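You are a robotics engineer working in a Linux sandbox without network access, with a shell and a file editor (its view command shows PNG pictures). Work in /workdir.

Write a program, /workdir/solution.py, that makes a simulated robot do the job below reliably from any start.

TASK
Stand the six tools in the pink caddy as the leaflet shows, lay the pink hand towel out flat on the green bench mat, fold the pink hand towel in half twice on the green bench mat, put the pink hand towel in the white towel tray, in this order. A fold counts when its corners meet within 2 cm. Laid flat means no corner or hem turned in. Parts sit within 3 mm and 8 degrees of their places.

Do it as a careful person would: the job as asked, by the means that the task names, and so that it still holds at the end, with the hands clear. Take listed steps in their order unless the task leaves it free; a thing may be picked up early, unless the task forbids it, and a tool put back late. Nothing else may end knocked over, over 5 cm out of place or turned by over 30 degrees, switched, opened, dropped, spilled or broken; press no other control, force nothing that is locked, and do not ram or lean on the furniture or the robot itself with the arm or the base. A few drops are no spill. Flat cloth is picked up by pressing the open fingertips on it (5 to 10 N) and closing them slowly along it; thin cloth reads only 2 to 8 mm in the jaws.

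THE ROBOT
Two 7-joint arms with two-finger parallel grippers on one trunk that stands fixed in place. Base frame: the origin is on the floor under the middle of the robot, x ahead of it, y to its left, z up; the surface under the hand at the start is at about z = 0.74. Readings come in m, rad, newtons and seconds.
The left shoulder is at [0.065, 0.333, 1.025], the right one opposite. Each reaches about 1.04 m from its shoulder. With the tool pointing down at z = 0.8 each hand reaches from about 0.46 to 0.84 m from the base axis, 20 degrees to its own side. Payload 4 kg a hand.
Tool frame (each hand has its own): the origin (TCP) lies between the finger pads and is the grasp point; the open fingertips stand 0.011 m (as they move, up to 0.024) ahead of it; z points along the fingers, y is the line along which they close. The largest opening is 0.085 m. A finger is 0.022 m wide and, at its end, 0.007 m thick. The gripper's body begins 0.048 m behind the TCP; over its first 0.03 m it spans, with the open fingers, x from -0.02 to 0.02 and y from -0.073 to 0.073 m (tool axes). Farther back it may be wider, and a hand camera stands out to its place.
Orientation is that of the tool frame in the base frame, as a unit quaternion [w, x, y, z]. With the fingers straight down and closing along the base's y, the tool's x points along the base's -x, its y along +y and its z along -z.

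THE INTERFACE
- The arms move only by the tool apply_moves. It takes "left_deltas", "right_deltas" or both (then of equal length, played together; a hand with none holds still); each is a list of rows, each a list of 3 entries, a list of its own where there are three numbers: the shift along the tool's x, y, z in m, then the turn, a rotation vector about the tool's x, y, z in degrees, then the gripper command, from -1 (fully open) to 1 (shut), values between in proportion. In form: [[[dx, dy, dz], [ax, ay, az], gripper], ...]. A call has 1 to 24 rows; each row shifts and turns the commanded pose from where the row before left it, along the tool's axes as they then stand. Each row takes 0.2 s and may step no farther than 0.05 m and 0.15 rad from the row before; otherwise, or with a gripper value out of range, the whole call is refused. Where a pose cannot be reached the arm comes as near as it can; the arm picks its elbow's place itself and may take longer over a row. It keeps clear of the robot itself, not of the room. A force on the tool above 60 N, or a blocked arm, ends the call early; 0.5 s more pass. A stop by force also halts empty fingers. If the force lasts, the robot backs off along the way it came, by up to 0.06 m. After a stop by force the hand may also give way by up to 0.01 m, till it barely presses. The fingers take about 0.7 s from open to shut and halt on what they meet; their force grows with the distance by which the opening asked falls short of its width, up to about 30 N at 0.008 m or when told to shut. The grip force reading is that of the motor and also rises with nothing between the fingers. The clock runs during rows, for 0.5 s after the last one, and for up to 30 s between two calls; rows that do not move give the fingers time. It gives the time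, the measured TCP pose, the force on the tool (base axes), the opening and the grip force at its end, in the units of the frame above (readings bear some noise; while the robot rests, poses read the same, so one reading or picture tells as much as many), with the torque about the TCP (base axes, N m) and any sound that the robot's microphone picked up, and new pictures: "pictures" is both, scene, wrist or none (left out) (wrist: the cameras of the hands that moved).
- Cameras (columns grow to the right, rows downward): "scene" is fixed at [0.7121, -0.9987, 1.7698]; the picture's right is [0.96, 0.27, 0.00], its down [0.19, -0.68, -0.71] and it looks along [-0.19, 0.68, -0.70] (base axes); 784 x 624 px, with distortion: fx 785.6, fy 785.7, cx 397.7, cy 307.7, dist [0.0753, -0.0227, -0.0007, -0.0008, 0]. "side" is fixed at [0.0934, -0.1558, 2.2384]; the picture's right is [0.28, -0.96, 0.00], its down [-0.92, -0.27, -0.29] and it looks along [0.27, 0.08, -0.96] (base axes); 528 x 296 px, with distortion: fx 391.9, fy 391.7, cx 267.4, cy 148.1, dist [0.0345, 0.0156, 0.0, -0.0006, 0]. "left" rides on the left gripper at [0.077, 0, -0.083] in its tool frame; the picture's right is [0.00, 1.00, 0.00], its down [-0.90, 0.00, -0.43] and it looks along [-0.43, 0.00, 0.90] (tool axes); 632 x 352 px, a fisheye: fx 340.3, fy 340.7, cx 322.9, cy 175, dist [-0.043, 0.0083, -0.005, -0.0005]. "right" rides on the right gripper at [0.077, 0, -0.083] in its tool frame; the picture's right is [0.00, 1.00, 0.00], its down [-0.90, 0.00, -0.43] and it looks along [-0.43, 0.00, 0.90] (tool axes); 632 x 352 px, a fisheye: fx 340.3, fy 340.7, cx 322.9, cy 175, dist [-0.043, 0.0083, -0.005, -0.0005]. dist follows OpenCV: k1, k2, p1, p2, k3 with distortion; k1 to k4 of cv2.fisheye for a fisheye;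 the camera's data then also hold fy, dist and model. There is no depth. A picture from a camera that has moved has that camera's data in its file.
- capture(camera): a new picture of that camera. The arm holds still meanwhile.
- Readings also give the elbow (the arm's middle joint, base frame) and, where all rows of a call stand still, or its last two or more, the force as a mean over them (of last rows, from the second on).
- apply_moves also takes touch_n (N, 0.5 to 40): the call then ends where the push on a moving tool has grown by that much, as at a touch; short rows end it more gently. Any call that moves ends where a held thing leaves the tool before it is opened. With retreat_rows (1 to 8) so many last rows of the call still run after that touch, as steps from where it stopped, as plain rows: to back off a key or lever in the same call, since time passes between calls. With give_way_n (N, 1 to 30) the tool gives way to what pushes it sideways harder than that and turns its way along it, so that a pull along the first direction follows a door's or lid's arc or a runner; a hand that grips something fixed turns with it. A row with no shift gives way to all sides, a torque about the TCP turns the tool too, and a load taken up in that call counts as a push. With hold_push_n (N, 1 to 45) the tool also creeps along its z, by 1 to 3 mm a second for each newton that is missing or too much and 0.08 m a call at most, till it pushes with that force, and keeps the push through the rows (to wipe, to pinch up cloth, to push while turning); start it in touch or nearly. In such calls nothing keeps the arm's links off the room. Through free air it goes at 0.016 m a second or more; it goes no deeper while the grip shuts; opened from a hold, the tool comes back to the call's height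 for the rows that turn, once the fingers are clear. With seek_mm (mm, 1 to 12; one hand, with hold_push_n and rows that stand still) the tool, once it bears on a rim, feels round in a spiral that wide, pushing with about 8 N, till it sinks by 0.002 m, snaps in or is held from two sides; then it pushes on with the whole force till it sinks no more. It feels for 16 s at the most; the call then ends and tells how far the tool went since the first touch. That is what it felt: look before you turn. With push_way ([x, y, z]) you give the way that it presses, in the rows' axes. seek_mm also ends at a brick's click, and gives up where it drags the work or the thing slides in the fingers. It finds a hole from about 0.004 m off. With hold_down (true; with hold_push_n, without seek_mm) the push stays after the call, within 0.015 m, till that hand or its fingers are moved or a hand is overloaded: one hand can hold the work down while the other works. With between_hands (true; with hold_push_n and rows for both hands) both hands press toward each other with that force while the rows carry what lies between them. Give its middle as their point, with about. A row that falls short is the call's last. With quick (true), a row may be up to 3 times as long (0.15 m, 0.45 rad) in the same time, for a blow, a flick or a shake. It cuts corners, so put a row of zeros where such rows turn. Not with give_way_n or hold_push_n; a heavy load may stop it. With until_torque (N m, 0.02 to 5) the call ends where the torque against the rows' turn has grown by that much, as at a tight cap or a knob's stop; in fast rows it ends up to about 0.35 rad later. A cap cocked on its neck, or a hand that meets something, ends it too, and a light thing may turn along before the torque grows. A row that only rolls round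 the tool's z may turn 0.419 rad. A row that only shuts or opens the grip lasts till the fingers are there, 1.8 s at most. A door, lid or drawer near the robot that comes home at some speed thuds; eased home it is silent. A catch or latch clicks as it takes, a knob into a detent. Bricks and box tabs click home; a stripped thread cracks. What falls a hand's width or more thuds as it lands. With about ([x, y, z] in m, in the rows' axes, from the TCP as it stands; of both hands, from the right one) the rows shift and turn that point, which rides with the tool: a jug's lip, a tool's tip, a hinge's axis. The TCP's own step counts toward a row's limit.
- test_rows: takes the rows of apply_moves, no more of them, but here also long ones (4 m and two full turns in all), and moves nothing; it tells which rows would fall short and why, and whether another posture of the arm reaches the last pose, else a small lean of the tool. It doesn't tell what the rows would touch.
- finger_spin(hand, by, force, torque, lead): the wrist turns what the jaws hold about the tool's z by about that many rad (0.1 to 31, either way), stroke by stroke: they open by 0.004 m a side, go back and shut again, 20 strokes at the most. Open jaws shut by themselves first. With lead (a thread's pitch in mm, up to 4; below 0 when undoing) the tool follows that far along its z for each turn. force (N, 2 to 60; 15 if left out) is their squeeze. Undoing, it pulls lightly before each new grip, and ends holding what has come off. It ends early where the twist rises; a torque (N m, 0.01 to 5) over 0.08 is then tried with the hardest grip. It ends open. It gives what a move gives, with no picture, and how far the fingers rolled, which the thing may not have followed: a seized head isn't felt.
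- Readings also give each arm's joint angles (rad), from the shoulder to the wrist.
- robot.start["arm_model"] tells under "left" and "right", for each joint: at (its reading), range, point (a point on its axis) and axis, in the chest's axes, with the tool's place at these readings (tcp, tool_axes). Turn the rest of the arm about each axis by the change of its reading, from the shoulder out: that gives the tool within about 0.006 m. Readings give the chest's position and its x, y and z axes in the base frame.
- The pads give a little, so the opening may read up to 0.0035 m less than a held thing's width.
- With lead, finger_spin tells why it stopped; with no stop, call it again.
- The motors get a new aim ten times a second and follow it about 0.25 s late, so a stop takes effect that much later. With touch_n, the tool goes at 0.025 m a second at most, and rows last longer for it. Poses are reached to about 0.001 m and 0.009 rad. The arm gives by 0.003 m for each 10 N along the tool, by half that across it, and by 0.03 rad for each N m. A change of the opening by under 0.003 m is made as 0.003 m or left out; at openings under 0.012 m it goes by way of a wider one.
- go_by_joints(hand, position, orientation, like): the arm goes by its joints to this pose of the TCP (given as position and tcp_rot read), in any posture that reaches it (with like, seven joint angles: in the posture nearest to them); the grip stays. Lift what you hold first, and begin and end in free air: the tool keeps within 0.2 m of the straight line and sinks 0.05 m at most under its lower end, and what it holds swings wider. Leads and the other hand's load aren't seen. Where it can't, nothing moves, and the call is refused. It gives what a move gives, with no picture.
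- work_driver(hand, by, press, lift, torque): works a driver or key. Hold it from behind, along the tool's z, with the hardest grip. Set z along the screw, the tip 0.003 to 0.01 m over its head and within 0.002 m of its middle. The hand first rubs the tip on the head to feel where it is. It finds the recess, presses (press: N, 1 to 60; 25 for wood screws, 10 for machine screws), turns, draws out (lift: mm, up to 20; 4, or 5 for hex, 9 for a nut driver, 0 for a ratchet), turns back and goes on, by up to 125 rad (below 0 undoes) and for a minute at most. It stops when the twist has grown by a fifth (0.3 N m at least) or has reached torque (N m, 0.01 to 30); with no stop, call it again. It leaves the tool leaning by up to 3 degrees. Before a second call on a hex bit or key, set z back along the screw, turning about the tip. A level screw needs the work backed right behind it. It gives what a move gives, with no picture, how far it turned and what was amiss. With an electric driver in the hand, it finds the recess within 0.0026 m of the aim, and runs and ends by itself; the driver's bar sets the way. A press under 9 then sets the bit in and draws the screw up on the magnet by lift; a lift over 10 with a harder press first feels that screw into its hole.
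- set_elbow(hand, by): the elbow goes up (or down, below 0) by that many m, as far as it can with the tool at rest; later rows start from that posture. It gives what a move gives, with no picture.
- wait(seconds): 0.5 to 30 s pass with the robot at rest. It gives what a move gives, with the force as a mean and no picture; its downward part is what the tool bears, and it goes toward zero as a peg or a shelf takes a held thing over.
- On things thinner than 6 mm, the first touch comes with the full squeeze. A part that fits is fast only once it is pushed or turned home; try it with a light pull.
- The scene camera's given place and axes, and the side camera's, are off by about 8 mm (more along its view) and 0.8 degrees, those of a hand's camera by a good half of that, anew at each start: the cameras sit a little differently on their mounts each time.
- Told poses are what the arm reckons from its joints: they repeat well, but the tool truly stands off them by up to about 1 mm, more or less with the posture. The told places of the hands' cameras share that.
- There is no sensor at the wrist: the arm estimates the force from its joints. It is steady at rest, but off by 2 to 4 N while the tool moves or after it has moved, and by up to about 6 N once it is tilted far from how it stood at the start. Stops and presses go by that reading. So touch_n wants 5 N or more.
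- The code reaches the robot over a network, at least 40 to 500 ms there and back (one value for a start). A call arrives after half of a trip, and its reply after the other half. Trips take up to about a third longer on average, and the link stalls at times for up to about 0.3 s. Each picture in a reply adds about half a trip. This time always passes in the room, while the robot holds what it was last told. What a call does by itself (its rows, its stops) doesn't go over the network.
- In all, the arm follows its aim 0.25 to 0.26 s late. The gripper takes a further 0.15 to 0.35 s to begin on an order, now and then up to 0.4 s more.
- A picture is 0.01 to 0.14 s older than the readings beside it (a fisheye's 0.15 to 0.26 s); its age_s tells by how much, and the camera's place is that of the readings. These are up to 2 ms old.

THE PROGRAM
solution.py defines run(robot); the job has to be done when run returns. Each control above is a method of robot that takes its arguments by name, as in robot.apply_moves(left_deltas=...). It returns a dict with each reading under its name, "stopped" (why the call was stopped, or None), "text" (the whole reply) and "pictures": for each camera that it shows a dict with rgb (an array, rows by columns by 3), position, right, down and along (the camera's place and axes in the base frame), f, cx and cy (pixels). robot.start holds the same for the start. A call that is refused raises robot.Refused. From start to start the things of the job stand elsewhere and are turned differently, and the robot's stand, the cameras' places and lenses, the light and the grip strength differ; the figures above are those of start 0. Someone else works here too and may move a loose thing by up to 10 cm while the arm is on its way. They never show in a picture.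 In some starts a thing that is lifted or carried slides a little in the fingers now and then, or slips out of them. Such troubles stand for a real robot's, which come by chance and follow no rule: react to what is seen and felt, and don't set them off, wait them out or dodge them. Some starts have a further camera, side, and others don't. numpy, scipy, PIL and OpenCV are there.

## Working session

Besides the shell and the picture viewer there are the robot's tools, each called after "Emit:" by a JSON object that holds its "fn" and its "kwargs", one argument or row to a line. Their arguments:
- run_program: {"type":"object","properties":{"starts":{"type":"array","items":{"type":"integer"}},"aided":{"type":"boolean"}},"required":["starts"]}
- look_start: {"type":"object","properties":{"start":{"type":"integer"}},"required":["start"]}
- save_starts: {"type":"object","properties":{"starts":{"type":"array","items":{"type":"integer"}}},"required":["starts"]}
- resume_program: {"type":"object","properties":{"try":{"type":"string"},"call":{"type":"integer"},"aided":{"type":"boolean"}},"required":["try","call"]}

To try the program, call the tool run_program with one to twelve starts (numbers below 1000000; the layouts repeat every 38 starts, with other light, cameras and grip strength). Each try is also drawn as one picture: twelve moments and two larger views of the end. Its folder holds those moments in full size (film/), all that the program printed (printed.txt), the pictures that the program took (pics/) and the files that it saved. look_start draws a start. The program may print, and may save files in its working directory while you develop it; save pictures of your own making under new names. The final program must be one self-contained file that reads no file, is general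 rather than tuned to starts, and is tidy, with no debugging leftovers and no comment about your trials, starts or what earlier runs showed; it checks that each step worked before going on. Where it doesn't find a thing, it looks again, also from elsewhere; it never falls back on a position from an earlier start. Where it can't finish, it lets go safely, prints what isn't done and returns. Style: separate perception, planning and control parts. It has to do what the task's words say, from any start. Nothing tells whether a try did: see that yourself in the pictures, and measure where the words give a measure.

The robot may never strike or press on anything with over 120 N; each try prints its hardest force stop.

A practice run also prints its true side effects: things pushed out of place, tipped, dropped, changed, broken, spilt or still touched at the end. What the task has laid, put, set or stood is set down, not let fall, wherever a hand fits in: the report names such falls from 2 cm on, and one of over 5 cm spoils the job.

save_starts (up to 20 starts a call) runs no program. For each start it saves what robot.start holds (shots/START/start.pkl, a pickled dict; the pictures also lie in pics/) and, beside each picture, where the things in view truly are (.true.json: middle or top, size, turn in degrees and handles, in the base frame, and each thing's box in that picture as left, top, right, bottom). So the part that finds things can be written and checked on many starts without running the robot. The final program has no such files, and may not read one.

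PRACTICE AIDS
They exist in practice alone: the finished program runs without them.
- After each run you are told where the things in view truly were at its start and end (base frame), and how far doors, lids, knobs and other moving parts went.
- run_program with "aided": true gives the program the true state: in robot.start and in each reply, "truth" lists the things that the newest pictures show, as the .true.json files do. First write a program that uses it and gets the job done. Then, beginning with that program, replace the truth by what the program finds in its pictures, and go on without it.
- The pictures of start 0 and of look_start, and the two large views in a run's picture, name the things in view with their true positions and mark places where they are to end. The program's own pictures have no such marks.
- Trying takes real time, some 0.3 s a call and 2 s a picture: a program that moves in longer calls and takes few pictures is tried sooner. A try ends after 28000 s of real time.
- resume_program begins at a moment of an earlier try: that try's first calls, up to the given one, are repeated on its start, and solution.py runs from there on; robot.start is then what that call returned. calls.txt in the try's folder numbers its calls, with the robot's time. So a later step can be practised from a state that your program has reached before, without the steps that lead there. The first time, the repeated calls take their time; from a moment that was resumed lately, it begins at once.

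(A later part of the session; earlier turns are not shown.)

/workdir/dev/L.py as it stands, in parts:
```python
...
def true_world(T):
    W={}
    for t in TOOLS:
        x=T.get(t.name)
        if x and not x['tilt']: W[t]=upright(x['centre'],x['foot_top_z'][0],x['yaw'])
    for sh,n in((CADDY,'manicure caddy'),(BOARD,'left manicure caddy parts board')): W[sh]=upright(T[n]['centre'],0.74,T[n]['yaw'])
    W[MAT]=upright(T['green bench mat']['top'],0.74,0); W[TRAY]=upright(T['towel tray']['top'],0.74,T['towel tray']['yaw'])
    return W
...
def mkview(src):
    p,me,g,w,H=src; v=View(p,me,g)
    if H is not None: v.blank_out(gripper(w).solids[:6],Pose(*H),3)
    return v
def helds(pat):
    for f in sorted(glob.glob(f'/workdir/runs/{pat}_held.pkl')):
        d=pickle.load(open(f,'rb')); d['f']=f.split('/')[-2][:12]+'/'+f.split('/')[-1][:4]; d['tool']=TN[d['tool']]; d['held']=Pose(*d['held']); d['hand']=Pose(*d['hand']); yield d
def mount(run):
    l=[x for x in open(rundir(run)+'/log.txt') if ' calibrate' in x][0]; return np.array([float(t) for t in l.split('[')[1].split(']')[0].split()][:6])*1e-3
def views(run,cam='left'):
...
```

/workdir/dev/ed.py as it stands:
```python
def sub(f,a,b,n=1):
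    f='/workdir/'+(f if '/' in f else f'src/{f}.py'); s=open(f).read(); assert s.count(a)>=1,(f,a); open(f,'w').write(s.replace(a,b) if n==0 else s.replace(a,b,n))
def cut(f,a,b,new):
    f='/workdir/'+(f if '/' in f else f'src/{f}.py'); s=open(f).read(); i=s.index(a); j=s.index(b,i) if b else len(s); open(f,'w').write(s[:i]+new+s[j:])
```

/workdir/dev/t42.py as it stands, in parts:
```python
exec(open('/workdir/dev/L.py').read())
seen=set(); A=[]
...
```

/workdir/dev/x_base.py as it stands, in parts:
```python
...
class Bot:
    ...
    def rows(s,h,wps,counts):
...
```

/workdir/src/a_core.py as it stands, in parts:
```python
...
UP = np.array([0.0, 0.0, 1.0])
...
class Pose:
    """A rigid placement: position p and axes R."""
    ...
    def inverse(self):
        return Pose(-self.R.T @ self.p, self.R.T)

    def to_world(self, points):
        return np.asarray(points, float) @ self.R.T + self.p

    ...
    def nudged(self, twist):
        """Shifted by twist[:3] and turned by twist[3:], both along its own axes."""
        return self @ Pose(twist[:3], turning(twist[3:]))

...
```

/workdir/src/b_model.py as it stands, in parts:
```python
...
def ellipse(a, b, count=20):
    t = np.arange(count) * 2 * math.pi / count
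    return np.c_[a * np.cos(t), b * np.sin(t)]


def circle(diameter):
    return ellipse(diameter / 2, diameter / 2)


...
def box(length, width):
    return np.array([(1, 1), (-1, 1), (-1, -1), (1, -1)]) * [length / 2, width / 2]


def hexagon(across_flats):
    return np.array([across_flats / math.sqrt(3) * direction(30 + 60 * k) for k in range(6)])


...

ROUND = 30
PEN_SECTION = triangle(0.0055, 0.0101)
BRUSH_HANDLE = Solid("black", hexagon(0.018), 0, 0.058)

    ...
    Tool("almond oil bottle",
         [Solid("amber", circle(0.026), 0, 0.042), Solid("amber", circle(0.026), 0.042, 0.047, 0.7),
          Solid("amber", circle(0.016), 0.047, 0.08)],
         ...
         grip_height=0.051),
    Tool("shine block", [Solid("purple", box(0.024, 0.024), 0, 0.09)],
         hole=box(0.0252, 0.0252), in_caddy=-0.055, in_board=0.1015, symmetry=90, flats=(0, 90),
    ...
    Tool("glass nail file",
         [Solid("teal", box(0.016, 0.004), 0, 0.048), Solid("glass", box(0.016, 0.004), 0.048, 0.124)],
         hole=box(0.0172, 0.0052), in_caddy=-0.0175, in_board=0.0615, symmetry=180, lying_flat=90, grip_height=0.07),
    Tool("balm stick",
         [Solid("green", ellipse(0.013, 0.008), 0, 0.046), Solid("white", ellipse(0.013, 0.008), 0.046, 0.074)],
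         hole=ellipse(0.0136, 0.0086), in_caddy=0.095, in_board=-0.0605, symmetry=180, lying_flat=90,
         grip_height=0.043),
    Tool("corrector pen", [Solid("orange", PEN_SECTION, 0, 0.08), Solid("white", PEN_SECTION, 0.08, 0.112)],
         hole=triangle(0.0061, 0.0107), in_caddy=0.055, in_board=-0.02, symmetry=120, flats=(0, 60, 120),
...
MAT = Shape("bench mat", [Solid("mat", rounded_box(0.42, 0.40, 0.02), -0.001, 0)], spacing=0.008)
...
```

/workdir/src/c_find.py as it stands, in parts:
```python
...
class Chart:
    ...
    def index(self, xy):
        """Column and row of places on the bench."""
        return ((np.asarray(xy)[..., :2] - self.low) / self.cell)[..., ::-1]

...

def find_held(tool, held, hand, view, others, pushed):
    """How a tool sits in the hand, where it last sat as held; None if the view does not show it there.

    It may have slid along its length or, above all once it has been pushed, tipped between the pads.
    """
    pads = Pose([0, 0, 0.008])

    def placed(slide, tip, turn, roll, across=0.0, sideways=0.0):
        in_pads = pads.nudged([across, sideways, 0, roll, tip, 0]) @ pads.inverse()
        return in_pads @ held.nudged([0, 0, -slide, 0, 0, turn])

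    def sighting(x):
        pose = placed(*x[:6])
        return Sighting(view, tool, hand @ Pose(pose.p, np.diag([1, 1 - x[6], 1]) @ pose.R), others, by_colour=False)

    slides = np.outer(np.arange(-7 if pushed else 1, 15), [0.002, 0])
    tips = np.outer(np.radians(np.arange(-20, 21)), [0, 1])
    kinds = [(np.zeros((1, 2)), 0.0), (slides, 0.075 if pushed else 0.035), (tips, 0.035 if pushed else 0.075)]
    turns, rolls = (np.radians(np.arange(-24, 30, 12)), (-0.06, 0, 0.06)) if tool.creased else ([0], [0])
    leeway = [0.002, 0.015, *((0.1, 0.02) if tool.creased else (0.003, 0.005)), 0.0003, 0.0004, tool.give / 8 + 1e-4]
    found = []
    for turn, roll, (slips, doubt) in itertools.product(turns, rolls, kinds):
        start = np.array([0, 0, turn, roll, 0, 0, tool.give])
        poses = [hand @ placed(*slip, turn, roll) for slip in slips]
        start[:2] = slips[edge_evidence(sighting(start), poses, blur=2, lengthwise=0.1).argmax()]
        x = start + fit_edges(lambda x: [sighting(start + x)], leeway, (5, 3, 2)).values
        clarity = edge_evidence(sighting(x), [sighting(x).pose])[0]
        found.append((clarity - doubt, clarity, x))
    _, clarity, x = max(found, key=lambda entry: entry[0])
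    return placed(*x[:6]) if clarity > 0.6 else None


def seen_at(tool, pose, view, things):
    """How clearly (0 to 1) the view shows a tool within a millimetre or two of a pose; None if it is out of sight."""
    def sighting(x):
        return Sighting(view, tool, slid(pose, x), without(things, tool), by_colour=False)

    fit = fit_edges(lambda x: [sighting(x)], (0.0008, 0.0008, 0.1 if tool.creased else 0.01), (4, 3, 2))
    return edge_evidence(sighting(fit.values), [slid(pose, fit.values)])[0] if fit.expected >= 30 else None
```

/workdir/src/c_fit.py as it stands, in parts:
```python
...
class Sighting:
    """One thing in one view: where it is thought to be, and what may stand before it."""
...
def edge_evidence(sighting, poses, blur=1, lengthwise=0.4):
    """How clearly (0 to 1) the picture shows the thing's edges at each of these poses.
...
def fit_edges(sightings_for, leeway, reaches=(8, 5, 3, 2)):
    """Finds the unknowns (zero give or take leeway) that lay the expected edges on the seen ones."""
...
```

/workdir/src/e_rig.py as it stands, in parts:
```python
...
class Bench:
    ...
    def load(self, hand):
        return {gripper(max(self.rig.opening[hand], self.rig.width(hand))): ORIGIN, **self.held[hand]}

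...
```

```bash
cd /workdir && cat > /tmp/e2.py <<'EOF'
exec(open('/workdir/dev/ed.py').read())
cut('c_find','def find_held(','def seen_at(','''def find_held(tool, held, hand, view, others, pushed):
    """How a tool sits in the hand, where it last sat as held; None if the view does not show it there.

    It may sit a little across the pads, may have slid along its length or, once it has been pushed, may have tipped.
    The less likely such a slip is, the more clearly the picture has to show it.
    """
    pads = Pose([0, 0, 0.008])

    def placed(across, slide, tip, turn, roll, sideways=0.0):
        in_pads = pads.nudged([across, sideways, 0, roll, tip, 0]) @ pads.inverse()
        return in_pads @ held.nudged([0, 0, -slide, 0, 0, turn])

    def sighting(x):
        pose = placed(*x[:6])
        return Sighting(view, tool, hand @ Pose(pose.p, np.diag([1, 1 - x[6], 1]) @ pose.R), others, by_colour=False)

    kinds = [(np.zeros((1, 3)), 0.0), (np.outer([-3, -2, 2, 3], [0.0006, 0, 0]), 0.02),
             (np.outer(np.arange(-7 if pushed else 2, 15), [0, 0.002, 0]), 0.12 if pushed else 0.05)]
    if pushed:
        kinds.append((np.outer(np.radians(np.arange(-20, 21)), [0, 0, 1]), 0.12))
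    turns, rolls = (np.radians(np.arange(-24, 30, 12)), (-0.06, 0, 0.06)) if tool.creased else ([0], [0])
    leeway = [0.0007, 0.001, 0.006, *((0.1, 0.02) if tool.creased else (0.003, 0.005)), 0.0004, tool.give / 8 + 1e-4]
    found = []
    for turn, roll, (slips, doubt) in itertools.product(turns, rolls, kinds):
        start = np.array([0, 0, 0, turn, roll, 0, tool.give])
        poses = [hand @ placed(*slip, turn, roll) for slip in slips]
        start[:3] = slips[edge_evidence(sighting(start), poses, blur=2, lengthwise=0.1).argmax()]
        x = start + fit_edges(lambda x: [sighting(start + x)], leeway, (3, 2, 2)).values
        clarity = edge_evidence(sighting(x), [sighting(x).pose])[0]
        found.append((clarity - doubt, clarity, x))
    _, clarity, x = max(found, key=lambda entry: entry[0])
    return placed(*x[:6]) if clarity > 0.6 else None


''')
EOF
python3 /tmp/e2.py; cat > dev/t43.py <<'EOF'
exec(open('/workdir/dev/L.py').read())
import inspect
src=open('/workdir/src/c_find.py').read(); src=src[src.index('def find_held('):src.index('def seen_at(')].replace("    _, clarity, x = max","    DBG[:]=found\n    _, clarity, x = max")
for a in sys.argv[3:]: src=src.replace(*a.split('=>'))
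DBG=[]; exec(src); rows=[]
for d in helds(sys.argv[1]+'/d*'):
    t=d['tool']; x=d['truth'].get(t.name)
    if not x: continue
    n=int(d['f'][-3:]); L=open('/workdir/runs/'+d['f'].split('/')[0]+'/log.txt').read().split('\n')
    calls={int(l.split('#')[1].split()[0]):l for l in L if '  #' in l}
    seek=any('seek_mm' in calls.get(k,'') for k in range(n-2,n)); pushed=any('seek_mm' in calls.get(k,'') for k in range(n-9,n))
    v=mkview(d['view']); W={s:P for s,P in true_world(d['truth']).items() if s is not t and s is not MAT}
    r=find_held(t,d['held'],d['hand'],v,W,pushed); _,cl,xx=max(DBG,key=lambda f:f[0])
    def e(P): return d['hand'].R.T@(np.array(x['centre'])-(d['hand']@P).to_world(UP*t.height/2))*1e3
    rows.append((d['f'],t.name,seek,pushed,cl,xx,e(d['held']),None if r is None else e(r),x['tilt']))
pickle.dump(rows,open(f'/tmp/t43_{sys.argv[2]}.pkl','wb'))
EOF
cat > dev/t44.py <<'EOF'
import pickle,sys,numpy as np
np.set_printoptions(precision=1,suppress=True,linewidth=200)
R=sum([pickle.load(open(f'/tmp/t43_{a}.pkl','rb')) for a in sys.argv[1:]],[])
for f,n,seek,pushed,cl,x,e0,e1,tilt in R:
    if e1 is None or abs(x[0])>0.0012 or abs(x[1])>0.0025 or abs(x[2])>0.02 or cl<0.75:
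        print(f,n[:8].ljust(8),'SEEK' if seek else 'push' if pushed else '    ','cl %.2f'%cl,'acr %.1f sl %.1f tip %.1f'%(x[0]*1e3,x[1]*1e3,np.degrees(x[2])),e0,e1,'tilt',tilt)
seen=set(); by={}
for f,n,seek,pushed,cl,x,e0,e1,tilt in R:
    k=(f[:12],n)
    if k in seen or e1 is None: continue
    seen.add(k); by.setdefault(n,[]).append(np.r_[e0,e1])
for n,A in by.items(): A=np.array(A); print(n,len(A),'rms',np.sqrt((A**2).mean(0)).round(2).tolist())
EOF
(timeout 500 python3 dev/t43.py '069_*' a & timeout 500 python3 dev/t43.py '068_*' b; wait); python3 dev/t44.py a b
```

```text
069_start152/d026 almond o      cl 0.93 acr -1.2 sl -0.1 tip -0.3 [ 0.3 -0.7 -0.6] [ 1.7 -1.2 -0.5] tilt 0
069_start152/d080 glass na      cl 0.93 acr 1.6 sl 0.1 tip -0.0 [ 1.1 -0.7 -0.1] [-0.4 -1.3 -0.2] tilt 0
069_start153/d028 almond o      cl 0.83 acr -1.4 sl 0.1 tip -0.0 [-1.3 -0.5  0.2] [ 0.1 -0.1  0.1] tilt 0
069_start153/d120 correcto      cl 0.95 acr -1.8 sl -0.7 tip -0.1 [-1.8 -2.1 -0.5] [ 0.1 -2.7  0.2] tilt 0
069_start154/d064 dusting       cl 0.90 acr 1.6 sl -1.4 tip 0.2 [ 1.6 -0.6 -1.4] [-0.2 -0.6  0. ] tilt 1
069_start154/d082 glass na      cl 0.93 acr -1.8 sl 0.1 tip -0.0 [-1.3  0.5 -0.9] [ 0.5  0.7 -1. ] tilt 0
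069_start154/d100 balm sti      cl 0.92 acr -2.3 sl -0.3 tip -0.1 [-0.8 -0.4 -0.6] [ 1.5 -0.5 -0.3] tilt 0
069_start158/d082 glass na      cl 0.95 acr -1.5 sl -0.7 tip -0.1 [ 0.1 -0.3 -1.9] [ 1.7  0.1 -1.2] tilt 0
069_start158/d107 balm sti SEEK cl 0.75 acr -0.1 sl -0.1 tip 0.0 [-1.3 -0.4  1.5] [-1.2 -0.5  1.6] tilt 1
069_start158/d110 balm sti push cl 0.88 acr 0.1 sl 25.9 tip 0.0 [-0.1 -0.8  0.3] [  3.2  -0.2 -25.4] tilt 8
069_start160/d028 almond o      cl 0.88 acr -2.1 sl 0.3 tip -0.2 [0.1 0.  0.6] [ 2.3 -0.2  0.3] tilt 0
069_start160/d064 dusting       cl 0.87 acr 1.5 sl 0.1 tip -0.2 [ 1.8  1.  -0.7] [ 0.4  0.7 -0.8] tilt 1
069_start160/d101 balm sti      cl 0.93 acr -1.7 sl -0.1 tip 0.0 [-1.6  0.7 -0.2] [ 0.1  1.  -0.1] tilt 1
069_start161/d107 balm sti SEEK cl 0.84 acr -1.7 sl 0.1 tip -0.0 [-1.3  0.  -0.5] [ 0.5 -0.2 -0.6] tilt 2
069_start162/d042 almond o      cl 0.88 acr -1.4 sl 0.6 tip -0.3 [ 0.3 -0.1  0.4] [ 1.5 -0.1 -0.1] tilt 1
069_start162/d132 correcto      cl 0.87 acr -1.7 sl -0.8 tip 0.2 [-0.9 -1.6 -0.3] [ 0.8 -1.7  0.5] tilt 1
069_start162/d134 correcto      cl 0.75 acr -0.2 sl 0.2 tip -0.1 [-3.2 -2.5 -0.1] [-3.  -2.2 -0.3] tilt 6
069_start162/d139 correcto push cl 0.90 acr -1.8 sl -0.1 tip -0.0 [-2.1 -2.1 -0.7] [-0.3 -1.9 -0.7] tilt 3
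069_start162/d141 correcto push cl 0.86 acr -1.3 sl -0.2 tip 0.2 [-2.2 -2.5  0.3] [-0.9 -2.2  0.5] tilt 3
069_start162/d144 correcto SEEK cl 0.91 acr -2.1 sl -0.4 tip 0.0 [-3.2 -2.3  0.4] [-1.  -2.2  0.8] tilt 2
069_start162/d148 correcto push cl 0.66 acr 0.1 sl -0.2 tip 0.1 [-9.7 -1.6  3. ] [-9.7 -1.8  3.2] tilt 22
069_start163/d110 balm sti      cl 0.92 acr -1.4 sl -0.3 tip -0.1 [-0.7  0.2 -0.7] [ 0.8  0.2 -0.4] tilt 1
069_start166/d120 correcto      cl 0.94 acr -2.0 sl -0.5 tip -0.1 [-3.2 -2.2 -0.4] [-1.2 -2.   0.1] tilt 1
069_start166/d125 correcto SEEK cl 0.84 acr 1.5 sl -0.4 tip -0.0 [-3.1 -1.9  2.9] [-4.6 -1.9  3.2] tilt 1
069_start168/d066 dusting       cl 0.94 acr 1.9 sl -0.0 tip -0.2 [0.3 0.4 2.6] [-1.5 -0.2  2.6] tilt 1
069_start168/d118 correcto      cl 0.95 acr -1.6 sl -0.3 tip 0.0 [-0.4 -2.4 -0.1] [ 1.1 -3.1  0.2] tilt 1
069_start168/d120 correcto      cl 0.94 acr -1.6 sl -0.8 tip 0.0 [-0.4 -3.2 -1.3] [ 1.3 -3.2 -0.6] tilt 1
069_start168/d123 correcto SEEK cl 0.85 acr -1.3 sl -0.3 tip 0.0 [-0.4 -2.2  0.3] [ 0.9 -2.3  0.6] tilt 1
069_start169/d046 shine bl      cl 0.96 acr -1.7 sl -0.1 tip 0.1 [-1.4  0.5 -0.4] [ 0.2 -0.1 -0.3] tilt 0
068_start118/d096 glass na      cl 0.91 acr -2.3 sl -0.4 tip -0.1 [-1.7  0.9 -0.8] [ 0.7  0.3 -0.4] tilt 0
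068_start118/d098 glass na      cl 0.89 acr -1.3 sl -0.1 tip -0.0 [-0.7  0.3 -0.5] [ 0.6 -0.5 -0.4] tilt 0
068_start118/d117 balm sti      cl 0.92 acr -1.5 sl 0.1 tip 0.0 [ 0.9  0.5 -0.7] [ 2.4 -0.2 -0.8] tilt 1
068_start119/d047 shine bl      cl 0.96 acr -1.3 sl -0.3 tip 0.2 [-1.2 -0.2 -0.4] [ 0.  -0.3 -0.1] tilt 0
068_start119/d091 glass na      cl 0.94 acr -1.4 sl -0.2 tip -0.0 [-3.1 -0.  -0.8] [-1.7 -0.1 -0.6] tilt 0
068_start121/d158 glass na      cl 0.95 acr -1.6 sl -0.1 tip 0.1 [-0.2 -0.7 -1.5] [ 1.4 -0.3 -1.4] tilt 0
068_start127/d117 glass na      cl 0.92 acr -1.9 sl 0.1 tip -0.0 [-2.9 -0.8 -0.5] [-1.1 -1.5 -0.6] tilt 0
068_start127/d156 correcto      cl 0.92 acr 1.5 sl 0.4 tip 0.0 [ 0.7 -0.4 -0.5] [-0.9 -0.7 -0.9] tilt 1
068_start129/d028 almond o      cl 0.90 acr -0.5 sl 3.7 tip -0.1 [ 1.8 -0.3  1.8] [ 2.3 -0.3 -1.9] tilt 0
068_start129/d030 almond o      cl 0.87 acr -0.3 sl 3.4 tip 0.0 [0.8 0.  2.9] [ 1.1 -0.6 -0.5] tilt 0
068_start129/d081 dusting  push cl 0.91 acr 0.3 sl -0.9 tip -5.8 [-3.   0.4 -0.9] [0.4 0.7 0.2] tilt 5
068_start129/d084 dusting  push cl 0.81 acr -2.3 sl 1.3 tip -0.2 [-3.2 -0.5 -0.6] [-0.8 -0.  -1.9] tilt 2
068_start129/d148 correcto      cl 0.94 acr 2.0 sl -0.2 tip 0.1 [ 1.8 -2.3 -0.2] [-0.2 -3.  -0. ] tilt 1
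068_start136/d030 almond o      cl 0.93 acr -1.8 sl 0.4 tip -0.1 [-0.7  0.5  0.9] [1.  0.  0.5] tilt 0
068_start136/d081 dusting  push cl 0.80 acr 0.1 sl -0.2 tip -20.1 [-6.8 -5.4 -9.4] [ 5.4 -2.3 -7. ] tilt 13
068_start136/d084 dusting  push cl 0.66 acr -0.1 sl 0.6 tip -17.4 [ -6.9  -6.1 -10.3] [ 4.2 -6.  -9.2] tilt 12
068_start137/d045 almond o      cl 0.82 acr -1.3 sl 0.8 tip -0.2 [ 1.  -0.3  0.7] [ 1.7 -0.6  0.2] tilt 1
068_start137/d047 almond o      cl 0.80 acr -1.2 sl 0.7 tip -0.1 [ 0.5 -0.6  1.1] [ 1.1 -0.8  0.7] tilt 1
068_start137/d064 shine bl      cl 0.96 acr -1.6 sl 0.0 tip 0.1 [ 0.3 -0.3 -0.5] [ 1.9 -0.9 -0.5] tilt 1
068_start137/d066 shine bl      cl 0.96 acr -1.6 sl -0.7 tip 0.1 [ 0.4  0.  -0.3] [ 2.  -0.3  0.4] tilt 0
068_start137/d108 glass na      cl 0.96 acr -1.7 sl -0.4 tip -0.1 [-1.3 -0.1 -0.2] [ 0.4 -0.4  0.2] tilt 0
068_start137/d128 balm sti      cl 0.83 acr 1.4 sl -0.3 tip 0.1 [ 1.1 -0.2  0.2] [-0.3  0.2  0.5] tilt 1
068_start137/d144 correcto      cl 0.96 acr 1.8 sl -0.2 tip 0.3 [ 0.5  0.8 -0.2] [-1.4  0.2  0. ] tilt 0
068_start137/d146 correcto      cl 0.95 acr 1.9 sl -0.4 tip 0.3 [ 1.2  0.4 -0.1] [-0.8  0.1  0.3] tilt 0
068_start138/d127 correcto      cl 0.96 acr 1.3 sl -1.0 tip 0.1 [ 3.  -0.1 -0.2] [1.6 0.1 0.8] tilt 0
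068_start138/d129 correcto      cl 0.87 acr 1.5 sl -0.6 tip 0.1 [ 3.  -0.   0.6] [1.4 0.2 1.2] tilt 0
068_start140/d051 shine bl      cl 0.96 acr -1.5 sl 0.4 tip 0.1 [-0.3  0.2  0. ] [ 1.2 -0.6 -0.4] tilt 0
068_start140/d080 dusting       cl 0.94 acr 1.3 sl 0.6 tip -0.2 [ 0.1 -1.4  1.9] [-1.  -0.7  1.3] tilt 1
068_start141/d093 glass na      cl 0.95 acr -1.8 sl -0.6 tip -0.1 [-2.6 -1.   0.9] [-0.7 -0.6  1.5] tilt 0
068_start141/d146 correcto      cl 0.93 acr 1.3 sl -0.3 tip 0.1 [ 3.3  1.3 -0.1] [2.  0.9 0.2] tilt 1
almond oil bottle 24 rms [0.77, 0.44, 0.71, 1.26, 0.6, 0.73]
shine block 23 rms [1.0, 0.45, 0.54, 1.09, 0.54, 0.44]
dusting brush 23 rms [1.07, 0.74, 1.07, 0.88, 0.56, 1.01]
glass nail file 22 rms [1.33, 0.55, 0.86, 0.9, 0.69, 0.81]
balm stick 22 rms [0.89, 0.41, 0.57, 0.74, 0.52, 0.49]
corrector pen 22 rms [1.66, 1.57, 0.45, 1.26, 1.63, 0.5]
```

```bash
cd /workdir && sed -i "s/print(n,len(A),'rms',np.sqrt((A\*\*2).mean(0)).round(2).tolist())/print(n,len(A),'rms',np.sqrt((A**2).mean(0)).round(2).tolist(),'mean',A.mean(0).round(2).tolist())/" dev/t44.py; python3 dev/t44.py a b | tail -6
cat > /tmp/e3.py <<'EOF'
exec(open('/workdir/dev/ed.py').read())
sub('b_model','ROUND = 30\n','ROUND = 30\nBEVEL = 0.0012  # A tool\'s sides end this far above its foot.\n')
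sub('b_model','hexagon(0.018), 0, 0.058','hexagon(0.018), BEVEL, 0.058')
sub('b_model','circle(0.026), 0, 0.042','circle(0.026), BEVEL, 0.042')
sub('b_model','box(0.024, 0.024), 0, 0.09','box(0.024, 0.024), BEVEL, 0.09')
sub('b_model','box(0.016, 0.004), 0, 0.048','box(0.016, 0.004), BEVEL, 0.048')
sub('b_model','ellipse(0.013, 0.008), 0, 0.046','ellipse(0.013, 0.008), BEVEL, 0.046')
sub('b_model','PEN_SECTION, 0, 0.08)','PEN_SECTION, BEVEL, 0.08)')
EOF
python3 /tmp/e3.py; grep -n "wireframe\|\.z0\|solids\[0\]" src/*.py; (timeout 500 python3 dev/t43.py '069_*' a & timeout 500 python3 dev/t43.py '068_*' b; wait); python3 dev/t44.py a b | grep -E "rms|SEEK|push|None"
```

```text
almond oil bottle 24 rms [0.77, 0.44, 0.71, 1.26, 0.6, 0.73] mean [0.18, -0.13, 0.2, 0.99, -0.23, -0.17]
shine block 23 rms [1.0, 0.45, 0.54, 1.09, 0.54, 0.44] mean [0.22, 0.06, -0.11, 0.74, -0.03, 0.12]
dusting brush 23 rms [1.07, 0.74, 1.07, 0.88, 0.56, 1.01] mean [-0.29, 0.03, -0.25, -0.4, -0.19, -0.02]
glass nail file 22 rms [1.33, 0.55, 0.86, 0.9, 0.69, 0.81] mean [-0.6, -0.11, -0.44, 0.13, -0.29, -0.23]
balm stick 22 rms [0.89, 0.41, 0.57, 0.74, 0.52, 0.49] mean [-0.3, -0.02, -0.38, 0.09, -0.13, -0.13]
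corrector pen 22 rms [1.66, 1.57, 0.45, 1.26, 1.63, 0.5] mean [0.4, -0.62, -0.21, 0.43, -0.77, 0.1]
src/b_model.py:77:        self.colour, self.section, self.z0, self.z1 = colour, section, z0, z1
src/b_model.py:136:        return self.solids[0].section
src/b_model.py:139:    def wireframe(self):
src/b_model.py:147:        return np.linalg.norm(self.wireframe, axis=1).max()
src/b_model.py:238:    return Pose(at_height(foot_xy, BENCH_Z - (tool.solids[0].corners @ R[2]).min()), R)
src/c_find.py:31:    solid = shape.solids[0]
src/c_find.py:63:    evidence = chart.shows(views, [shape.solids[0].colour], BENCH_Z + 0.7 * shape.height)
src/c_find.py:100:                      for z in np.arange(solid.z0 + 0.004, solid.z1, 0.008)]
src/c_fit.py:42:        edges.append((points[shown], along[shown], shape.solids[0].colour, rim.mean(axis=0), "hole"))
src/d_plan.py:12:    return min((pose @ place).to_world(shape.wireframe)[:, 2].min() for shape, place in load.items())
src/d_plan.py:20:    points = relative.to_world(shape.wireframe)
src/d_plan.py:21:    low, high = other.wireframe.min(axis=0) - 0.05, other.wireframe.max(axis=0) + 0.05
src/d_plan.py:25:    return min(AMPLE, other.gaps(points).min(), shape.gaps(relative.to_local(other.wireframe)).min())
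src/d_plan.py:43:            gaps.append(self.fixed_gap((pose @ place).to_world(shape.wireframe)))
src/d_plan.py:55:        return min(LEAFLET_SPACE.gaps(self.mat.to_local((pose @ place).to_world(shape.wireframe))).min()
src/d_plan.py:151:        pieces = [solid for solid in tool.solids if solid.z1 > self.height and solid.z0 < self.height + length]
src/d_plan.py:181:    behind_fingers = pose.to_world(hand.wireframe[hand.wireframe[:, 2] < -0.02])
src/e_tools.py:111:        top = self.things[tool].to_world(tool.wireframe)[:, 2].max()
069_start158/d107 balm sti SEEK cl 0.74 acr -0.1 sl -0.1 tip 0.0 [-1.3 -0.4  1.5] [-1.2 -0.5  1.6] tilt 1
069_start158/d110 balm sti push cl 0.83 acr -1.9 sl -0.0 tip -0.0 [-0.1 -0.8  0.3] [ 1.8 -0.7  0.3] tilt 8
069_start161/d107 balm sti SEEK cl 0.84 acr -1.7 sl 0.1 tip -0.0 [-1.3  0.  -0.5] [ 0.5 -0.2 -0.6] tilt 2
069_start162/d139 correcto push cl 0.90 acr -1.3 sl -0.3 tip 0.0 [-2.1 -2.1 -0.7] [-0.8 -1.9 -0.4] tilt 3
069_start162/d141 correcto push cl 0.87 acr -1.6 sl -0.1 tip 0.0 [-2.2 -2.5  0.3] [-0.6 -2.1  0.4] tilt 3
069_start162/d144 correcto SEEK cl 0.91 acr -2.2 sl -0.4 tip 0.0 [-3.2 -2.3  0.4] [-1.  -2.2  0.8] tilt 2
069_start162/d148 correcto push cl 0.69 acr -0.3 sl -0.6 tip -0.1 [-9.7 -1.6  3. ] [-9.  -1.6  3.5] tilt 22
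069_start166/d125 correcto SEEK cl 0.84 acr 1.6 sl -0.4 tip 0.0 [-3.1 -1.9  2.9] [-4.6 -1.9  3.3] tilt 1
069_start168/d123 correcto SEEK cl 0.84 acr -1.3 sl -0.3 tip 0.0 [-0.4 -2.2  0.3] [ 0.9 -2.3  0.7] tilt 1
068_start129/d081 dusting  push cl 0.90 acr -0.2 sl -0.8 tip -5.1 [-3.   0.4 -0.9] [0.4 0.7 0.1] tilt 5
068_start129/d084 dusting  push cl 0.82 acr -2.2 sl 0.9 tip -0.3 [-3.2 -0.5 -0.6] [-0.7 -0.1 -1.5] tilt 2
068_start136/d081 dusting  push cl 0.80 acr 0.0 sl -0.1 tip -20.2 [-6.8 -5.4 -9.4] [ 5.6 -2.3 -7. ] tilt 13
068_start136/d084 dusting  push cl 0.66 acr -0.1 sl 0.6 tip -17.3 [ -6.9  -6.1 -10.3] [ 4.2 -6.1 -9.2] tilt 12
almond oil bottle 24 rms [0.77, 0.44, 0.71, 0.97, 0.61, 0.75] mean [0.18, -0.13, 0.2, 0.57, -0.23, 0.2]
shine block 23 rms [1.0, 0.45, 0.54, 0.89, 0.54, 0.6] mean [0.22, 0.06, -0.11, 0.33, -0.04, 0.34]
dusting brush 23 rms [1.07, 0.74, 1.07, 0.93, 0.56, 1.33] mean [-0.29, 0.03, -0.25, -0.35, -0.19, -0.19]
glass nail file 22 rms [1.33, 0.55, 0.86, 0.89, 0.69, 0.79] mean [-0.6, -0.11, -0.44, -0.06, -0.28, -0.31]
balm stick 22 rms [0.89, 0.41, 0.57, 0.69, 0.53, 0.43] mean [-0.3, -0.02, -0.38, -0.05, -0.15, -0.15]
corrector pen 22 rms [1.66, 1.57, 0.45, 1.26, 1.63, 0.5] mean [0.4, -0.62, -0.21, 0.18, -0.77, 0.1]
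```

```bash
cd /workdir && cat src/a_core.py src/f_run.py src/e_rig.py
```

```text
"""Fills the manicure caddy, then spreads the hand towel, folds it twice and puts it in the tray.

The file has four parts: models of the things, perception (pictures to poses), planning (poses to
grasps and arm postures) and control (moves, and the checked steps of the job).
"""
import contextlib
import functools
import itertools
import math
from dataclasses import dataclass, field

import cv2
import numpy as np
from scipy import ndimage
from scipy.optimize import least_squares
from scipy.spatial.transform import Rotation

# ======================================================================================
# Geometry
# ======================================================================================

HANDS = ("left", "right")
UP = np.array([0.0, 0.0, 1.0])
TOOL_DOWN = np.diag([-1.0, 1.0, -1.0])


def turning(vector):
    """The rotation matrix of a rotation vector."""
    return cv2.Rodrigues(np.array(vector, float))[0]


def rot(axis, degrees):
    """Rotation matrix about 'x', 'y', 'z' or a vector."""
    return turning((np.eye(3)["xyz".index(axis)] if isinstance(axis, str) else unit(axis)) * math.radians(degrees))


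def unit(v):
    v = np.asarray(v, float)
    return v / (np.linalg.norm(v, axis=-1, keepdims=True) + 1e-12)


def at_height(xy, z):
    xy = np.asarray(xy, float)[..., :2]
    return np.concatenate([xy, np.full(xy.shape[:-1] + (1,), z)], axis=-1)


def heading(v):
    return math.degrees(math.atan2(v[1], v[0]))


def direction(degrees):
    return np.array([math.cos(math.radians(degrees)), math.sin(math.radians(degrees))])


def wrap(degrees, period=360.0):
    return (degrees + period / 2) % period - period / 2


def hand_axes(yaw, pitch=0.0):
    """Fingers down, turned by yaw; a pitch above 0 points them toward the camera's side."""
    return rot("z", yaw) @ TOOL_DOWN @ rot("y", pitch)


class Pose:
    """A rigid placement: position p and axes R."""

    def __init__(self, p, R=None):
        self.p = np.array(p, float)
        self.R = np.eye(3) if R is None else np.array(R, float)

    def __matmul__(self, other):
        return Pose(self.p + self.R @ other.p, self.R @ other.R)

    def inverse(self):
        return Pose(-self.R.T @ self.p, self.R.T)

    def to_world(self, points):
        return np.asarray(points, float) @ self.R.T + self.p

    def to_local(self, points):
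        return (np.asarray(points, float) - self.p) @ self.R

    def shifted(self, by):
        return Pose(self.p + by, self.R)

    def raised(self, by):
        return self.shifted(UP * by)

    def nudged(self, twist):
        """Shifted by twist[:3] and turned by twist[3:], both along its own axes."""
        return self @ Pose(twist[:3], turning(twist[3:]))

    def turn_to(self, other):
        return cv2.Rodrigues(self.R.T @ other.R)[0].ravel()

    def toward(self, other, share):
        return Pose(self.p + (other.p - self.p) * share, self.R @ turning(self.turn_to(other) * share))

    @property
    def yaw(self):
        return heading(self.R[:, 0])


def upright(xy, z, yaw):
    return Pose(at_height(xy, z), rot("z", yaw))


class Setback(Exception):
    """A step did not work out."""


class GivenUp(Setback):
    """A step has failed too often to be tried again."""


class NoWay(Setback):
    """A hand cannot get to a place; it has not moved."""



def run(robot):
    bench = Bench(Rig(robot))
    jobs = [CaddyJob(bench), TowelJob(bench)]
    try:
        bench.find_mat()
        for job in jobs:
            job.run()
    except Setback as setback:
        print(f"Stopped, as {setback}. Not done: {'; '.join(step for job in jobs for step in job.undone())}.")
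        for job in jobs:
            with contextlib.suppress(Setback):
                job.put_back()
    for hand in HANDS if MAT in bench.things else ():
        with contextlib.suppress(Setback):
            bench.park(hand)


# ======================================================================================
# Control
# ======================================================================================


class Rig:
    """The robot's readings, moves and cameras."""

    def __init__(self, robot):
        self.robot, self.readings = robot, robot.start
        self.arms = {hand: ArmModel(robot.start, hand) for hand in HANDS}
        self.opening = {hand: self.width(hand) if self.width(hand) > 0.03 else 0.0 for hand in HANDS}
        self.aims = {hand: self.pose(hand) for hand in HANDS}
        self.mount_errors, self.greys = {}, {}

    def pose(self, hand):
        w, x, y, z = self.readings[f"{hand}_tcp_rot"]
        return Pose(self.readings[f"{hand}_position"], Rotation.from_quat([x, y, z, w]).as_matrix())

    def joints(self, hand):
        return np.array(self.readings[f"{hand}_joint angles"])

    def width(self, hand):
        return self.readings[f"{hand}_gripper_width"]

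    def grips(self, hand):
        return self.readings[f"{hand}_finger_force"] > 4 and self.width(hand) > 0.0004

    def has_slipped(self):
        """Whether the last call ended because something slid from the fingers."""
        return "left the" in (self.readings["stopped"] or "")

    def view(self, camera, picture):
        view = View(picture, self.mount_errors.get(camera), self.greys.get(camera))
        self.greys.setdefault(camera, view.grey)
        if camera in HANDS:
            fingers = gripper(self.width(camera)).solids[:6]
            view.blank_out(fingers, self.pose(camera), 3 if camera in self.mount_errors else 16)
        return view

    def look(self, camera):
        return self.view(camera, self.robot.capture(camera=camera)["pictures"][camera])

    def call(self, control, **arguments):
        """Runs one of the robot's controls. True if it ran to its end."""
        try:
            self.readings = getattr(self.robot, control)(**arguments)
        except self.robot.Refused as refusal:
            raise Setback(f"a move was refused: {refusal}")
        for hand, aim in self.aims.items():
            now = self.pose(hand)
            if self.readings["stopped"] or np.linalg.norm(aim.p - now.p) + 0.1 * np.linalg.norm(aim.turn_to(now)) > 0.004:
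                self.aims[hand] = now
        return not self.readings["stopped"]

    def glide(self, paths, opening=None, step=0.035, rows=1, rest=0, **guards):
        """Moves the hands straight from pose to pose, the fingers going evenly to the opening.

        Each stretch takes at least so many rows; rest rows follow. True if nothing stopped it.
        """
        trail = {hand: [self.aims[hand]] for hand in paths}
        for goals in zip(*paths.values()):
            starts = [trail[hand][-1] for hand in paths]
            count = max([rows] + [steps_between(a, b, step, 0.14) for a, b in zip(starts, goals)])
            for hand, a, b in zip(paths, starts, goals):
                trail[hand] += [a.toward(b, (k + 1) / count) for k in range(count)]
        widths = {}
        for hand, poses in trail.items():
            last = self.opening[hand] if opening is None else opening
            widths[hand] = np.r_[np.linspace(self.opening[hand], last, len(poses)), [last] * rest]
            poses += poses[-1:] * rest
        return all(self.play({hand: (trail[hand][k:k + 25], widths[hand][k + 1:k + 25]) for hand in paths}, **guards)
                   for k in range(0, len(poses) - 1, 24))

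    def play(self, moves, **guards):
        """One call of apply_moves: for each hand its poses, and the openings from the second pose on."""
        rows = {}
        for hand, (poses, widths) in moves.items():
            grips = np.clip(1 - 2 * widths / FULL_OPENING, -1, 1).tolist()
            rows[f"{hand}_deltas"] = [[a.to_local(b.p).tolist(), np.degrees(a.turn_to(b)).tolist(), grip]
                                      for a, b, grip in zip(poses, poses[1:], grips)]
            self.aims[hand], self.opening[hand] = poses[-1], widths[-1]
        return self.call("apply_moves", **rows, **guards)

    def set_fingers(self, hands, opening, rows=1, rest=1, **guards):
        return self.glide({hand: [self.aims[hand]] for hand in hands}, opening, rows=rows, rest=rest, **guards)

    def swing(self, hand, pose, posture):
        x, y, z, w = Rotation.from_matrix(pose.R).as_quat().tolist()
        self.aims[hand] = pose
        return self.call("go_by_joints", hand=hand, position=pose.p.tolist(), orientation=[w, x, y, z],
                         like=posture.tolist())


def other(hand):
    return HANDS[1 - HANDS.index(hand)]


class Bench:
    """What is known of the things on the bench, and moves that keep clear of them."""

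    def __init__(self, rig):
        self.rig, self.things, self.held = rig, {}, {hand: {} for hand in HANDS}

    def around(self, hand, *ignored):
        things = {shape: pose for shape, pose in self.things.items() if shape not in ignored}
        return Surroundings(self.rig.arms[hand], things, self.rig.arms[other(hand)], self.rig.joints(other(hand)))

    def load(self, hand):
        return {gripper(max(self.rig.opening[hand], self.rig.width(hand))): ORIGIN, **self.held[hand]}

    def travel(self, hand, goal):
        """Takes the hand to a pose by way of the free air above the things."""
        rig = self.rig
        routes = plan_journey(self.around(hand), rig.pose(hand), rig.joints(hand), goal, self.load(hand))
        if routes is None:
            raise NoWay(f"the {hand} hand has no clear way")
        for route in routes:
            if route.straight:
                arrived = rig.glide({hand: route.up + [route.over] + route.down})
            else:
                arrived = ((not route.up or rig.glide({hand: route.up})) and rig.swing(hand, route.over, route.posture)
                           and (not route.down or rig.glide({hand: route.down})))
            if not arrived:
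                break
        if np.linalg.norm(rig.pose(hand).p - goal.p) > 0.01:
            raise Setback(f"the {hand} hand was stopped on its way")

    def rise(self, hand):
        way = self.around(hand).ascent(self.rig.pose(hand), self.load(hand))
        if way:
            self.rig.glide({hand: way})

    def look_at(self, hand, target, yaw, height, pitch=0.0):
        """A view of the target, or None where the hand cannot get to such a place."""
        pose = plan_look(self.around(hand), target, yaw, height, pitch)
        if pose is None:
            return None
        if not self.held[hand] and self.rig.opening[hand] < FULL_OPENING:
            self.rise(hand)
            self.rig.set_fingers([hand], FULL_OPENING, rest=0)
        try:
            self.travel(hand, pose)
        except NoWay:
            return None
        return self.rig.look(hand)

    def look_round(self, hand, target, yaws, height):
        views = [self.look_at(hand, target, yaw, height) for yaw in yaws]
        return [view for view in views if view is not None]

    def park(self, hand):
        """Takes the hand up and to its own side."""
        side = 1 if hand == "left" else -1
        for x, y in itertools.product((-0.08, 0.0, 0.08), (0.33, 0.25)):
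            pose = Pose(self.things[MAT].p + [x, side * y, 0.3], hand_axes(180, 10))
            pose = self.rig.arms[hand].within_reach(pose)
            if np.linalg.norm(self.rig.pose(hand).p - pose.p) < 0.005:
                return
            if self.rig.arms[hand].posture(pose) is not None:
                return self.travel(hand, pose)

    def search(self, hand, finder, targets, what):
        """Looks from one place after another till the finder finds its thing in the view."""
        for target, yaw in targets:
            view = self.look_at(hand, target, yaw, 0.42, 12)
            found = None if view is None else finder(view)
            if found is not None:
                return found
        raise Setback(f"the {what} was not found")

    def find_mat(self):
        """Finds the mat, which also places the furniture, and the towel that lies on it."""
        rig = self.rig
        views = [rig.view(camera, picture) for camera, picture in rig.robot.start["pictures"].items()]
        mat = find_mat(views)
        for hand in HANDS if mat is None else ():
            rig.glide({hand: [rig.pose(hand).raised(0.06) @ Pose(np.zeros(3), rot("y", 15))]})
            views += [rig.look(hand), rig.look("scene")]
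            mat = find_mat(views)
        if mat is None:
            raise Setback("the mat was not found")
        self.things[MAT] = mat
        outline = towel_outline(views, mat, BENCH_Z + 0.015)
        if outline is not None:
            self.things.update([heap_of(outline)])
```

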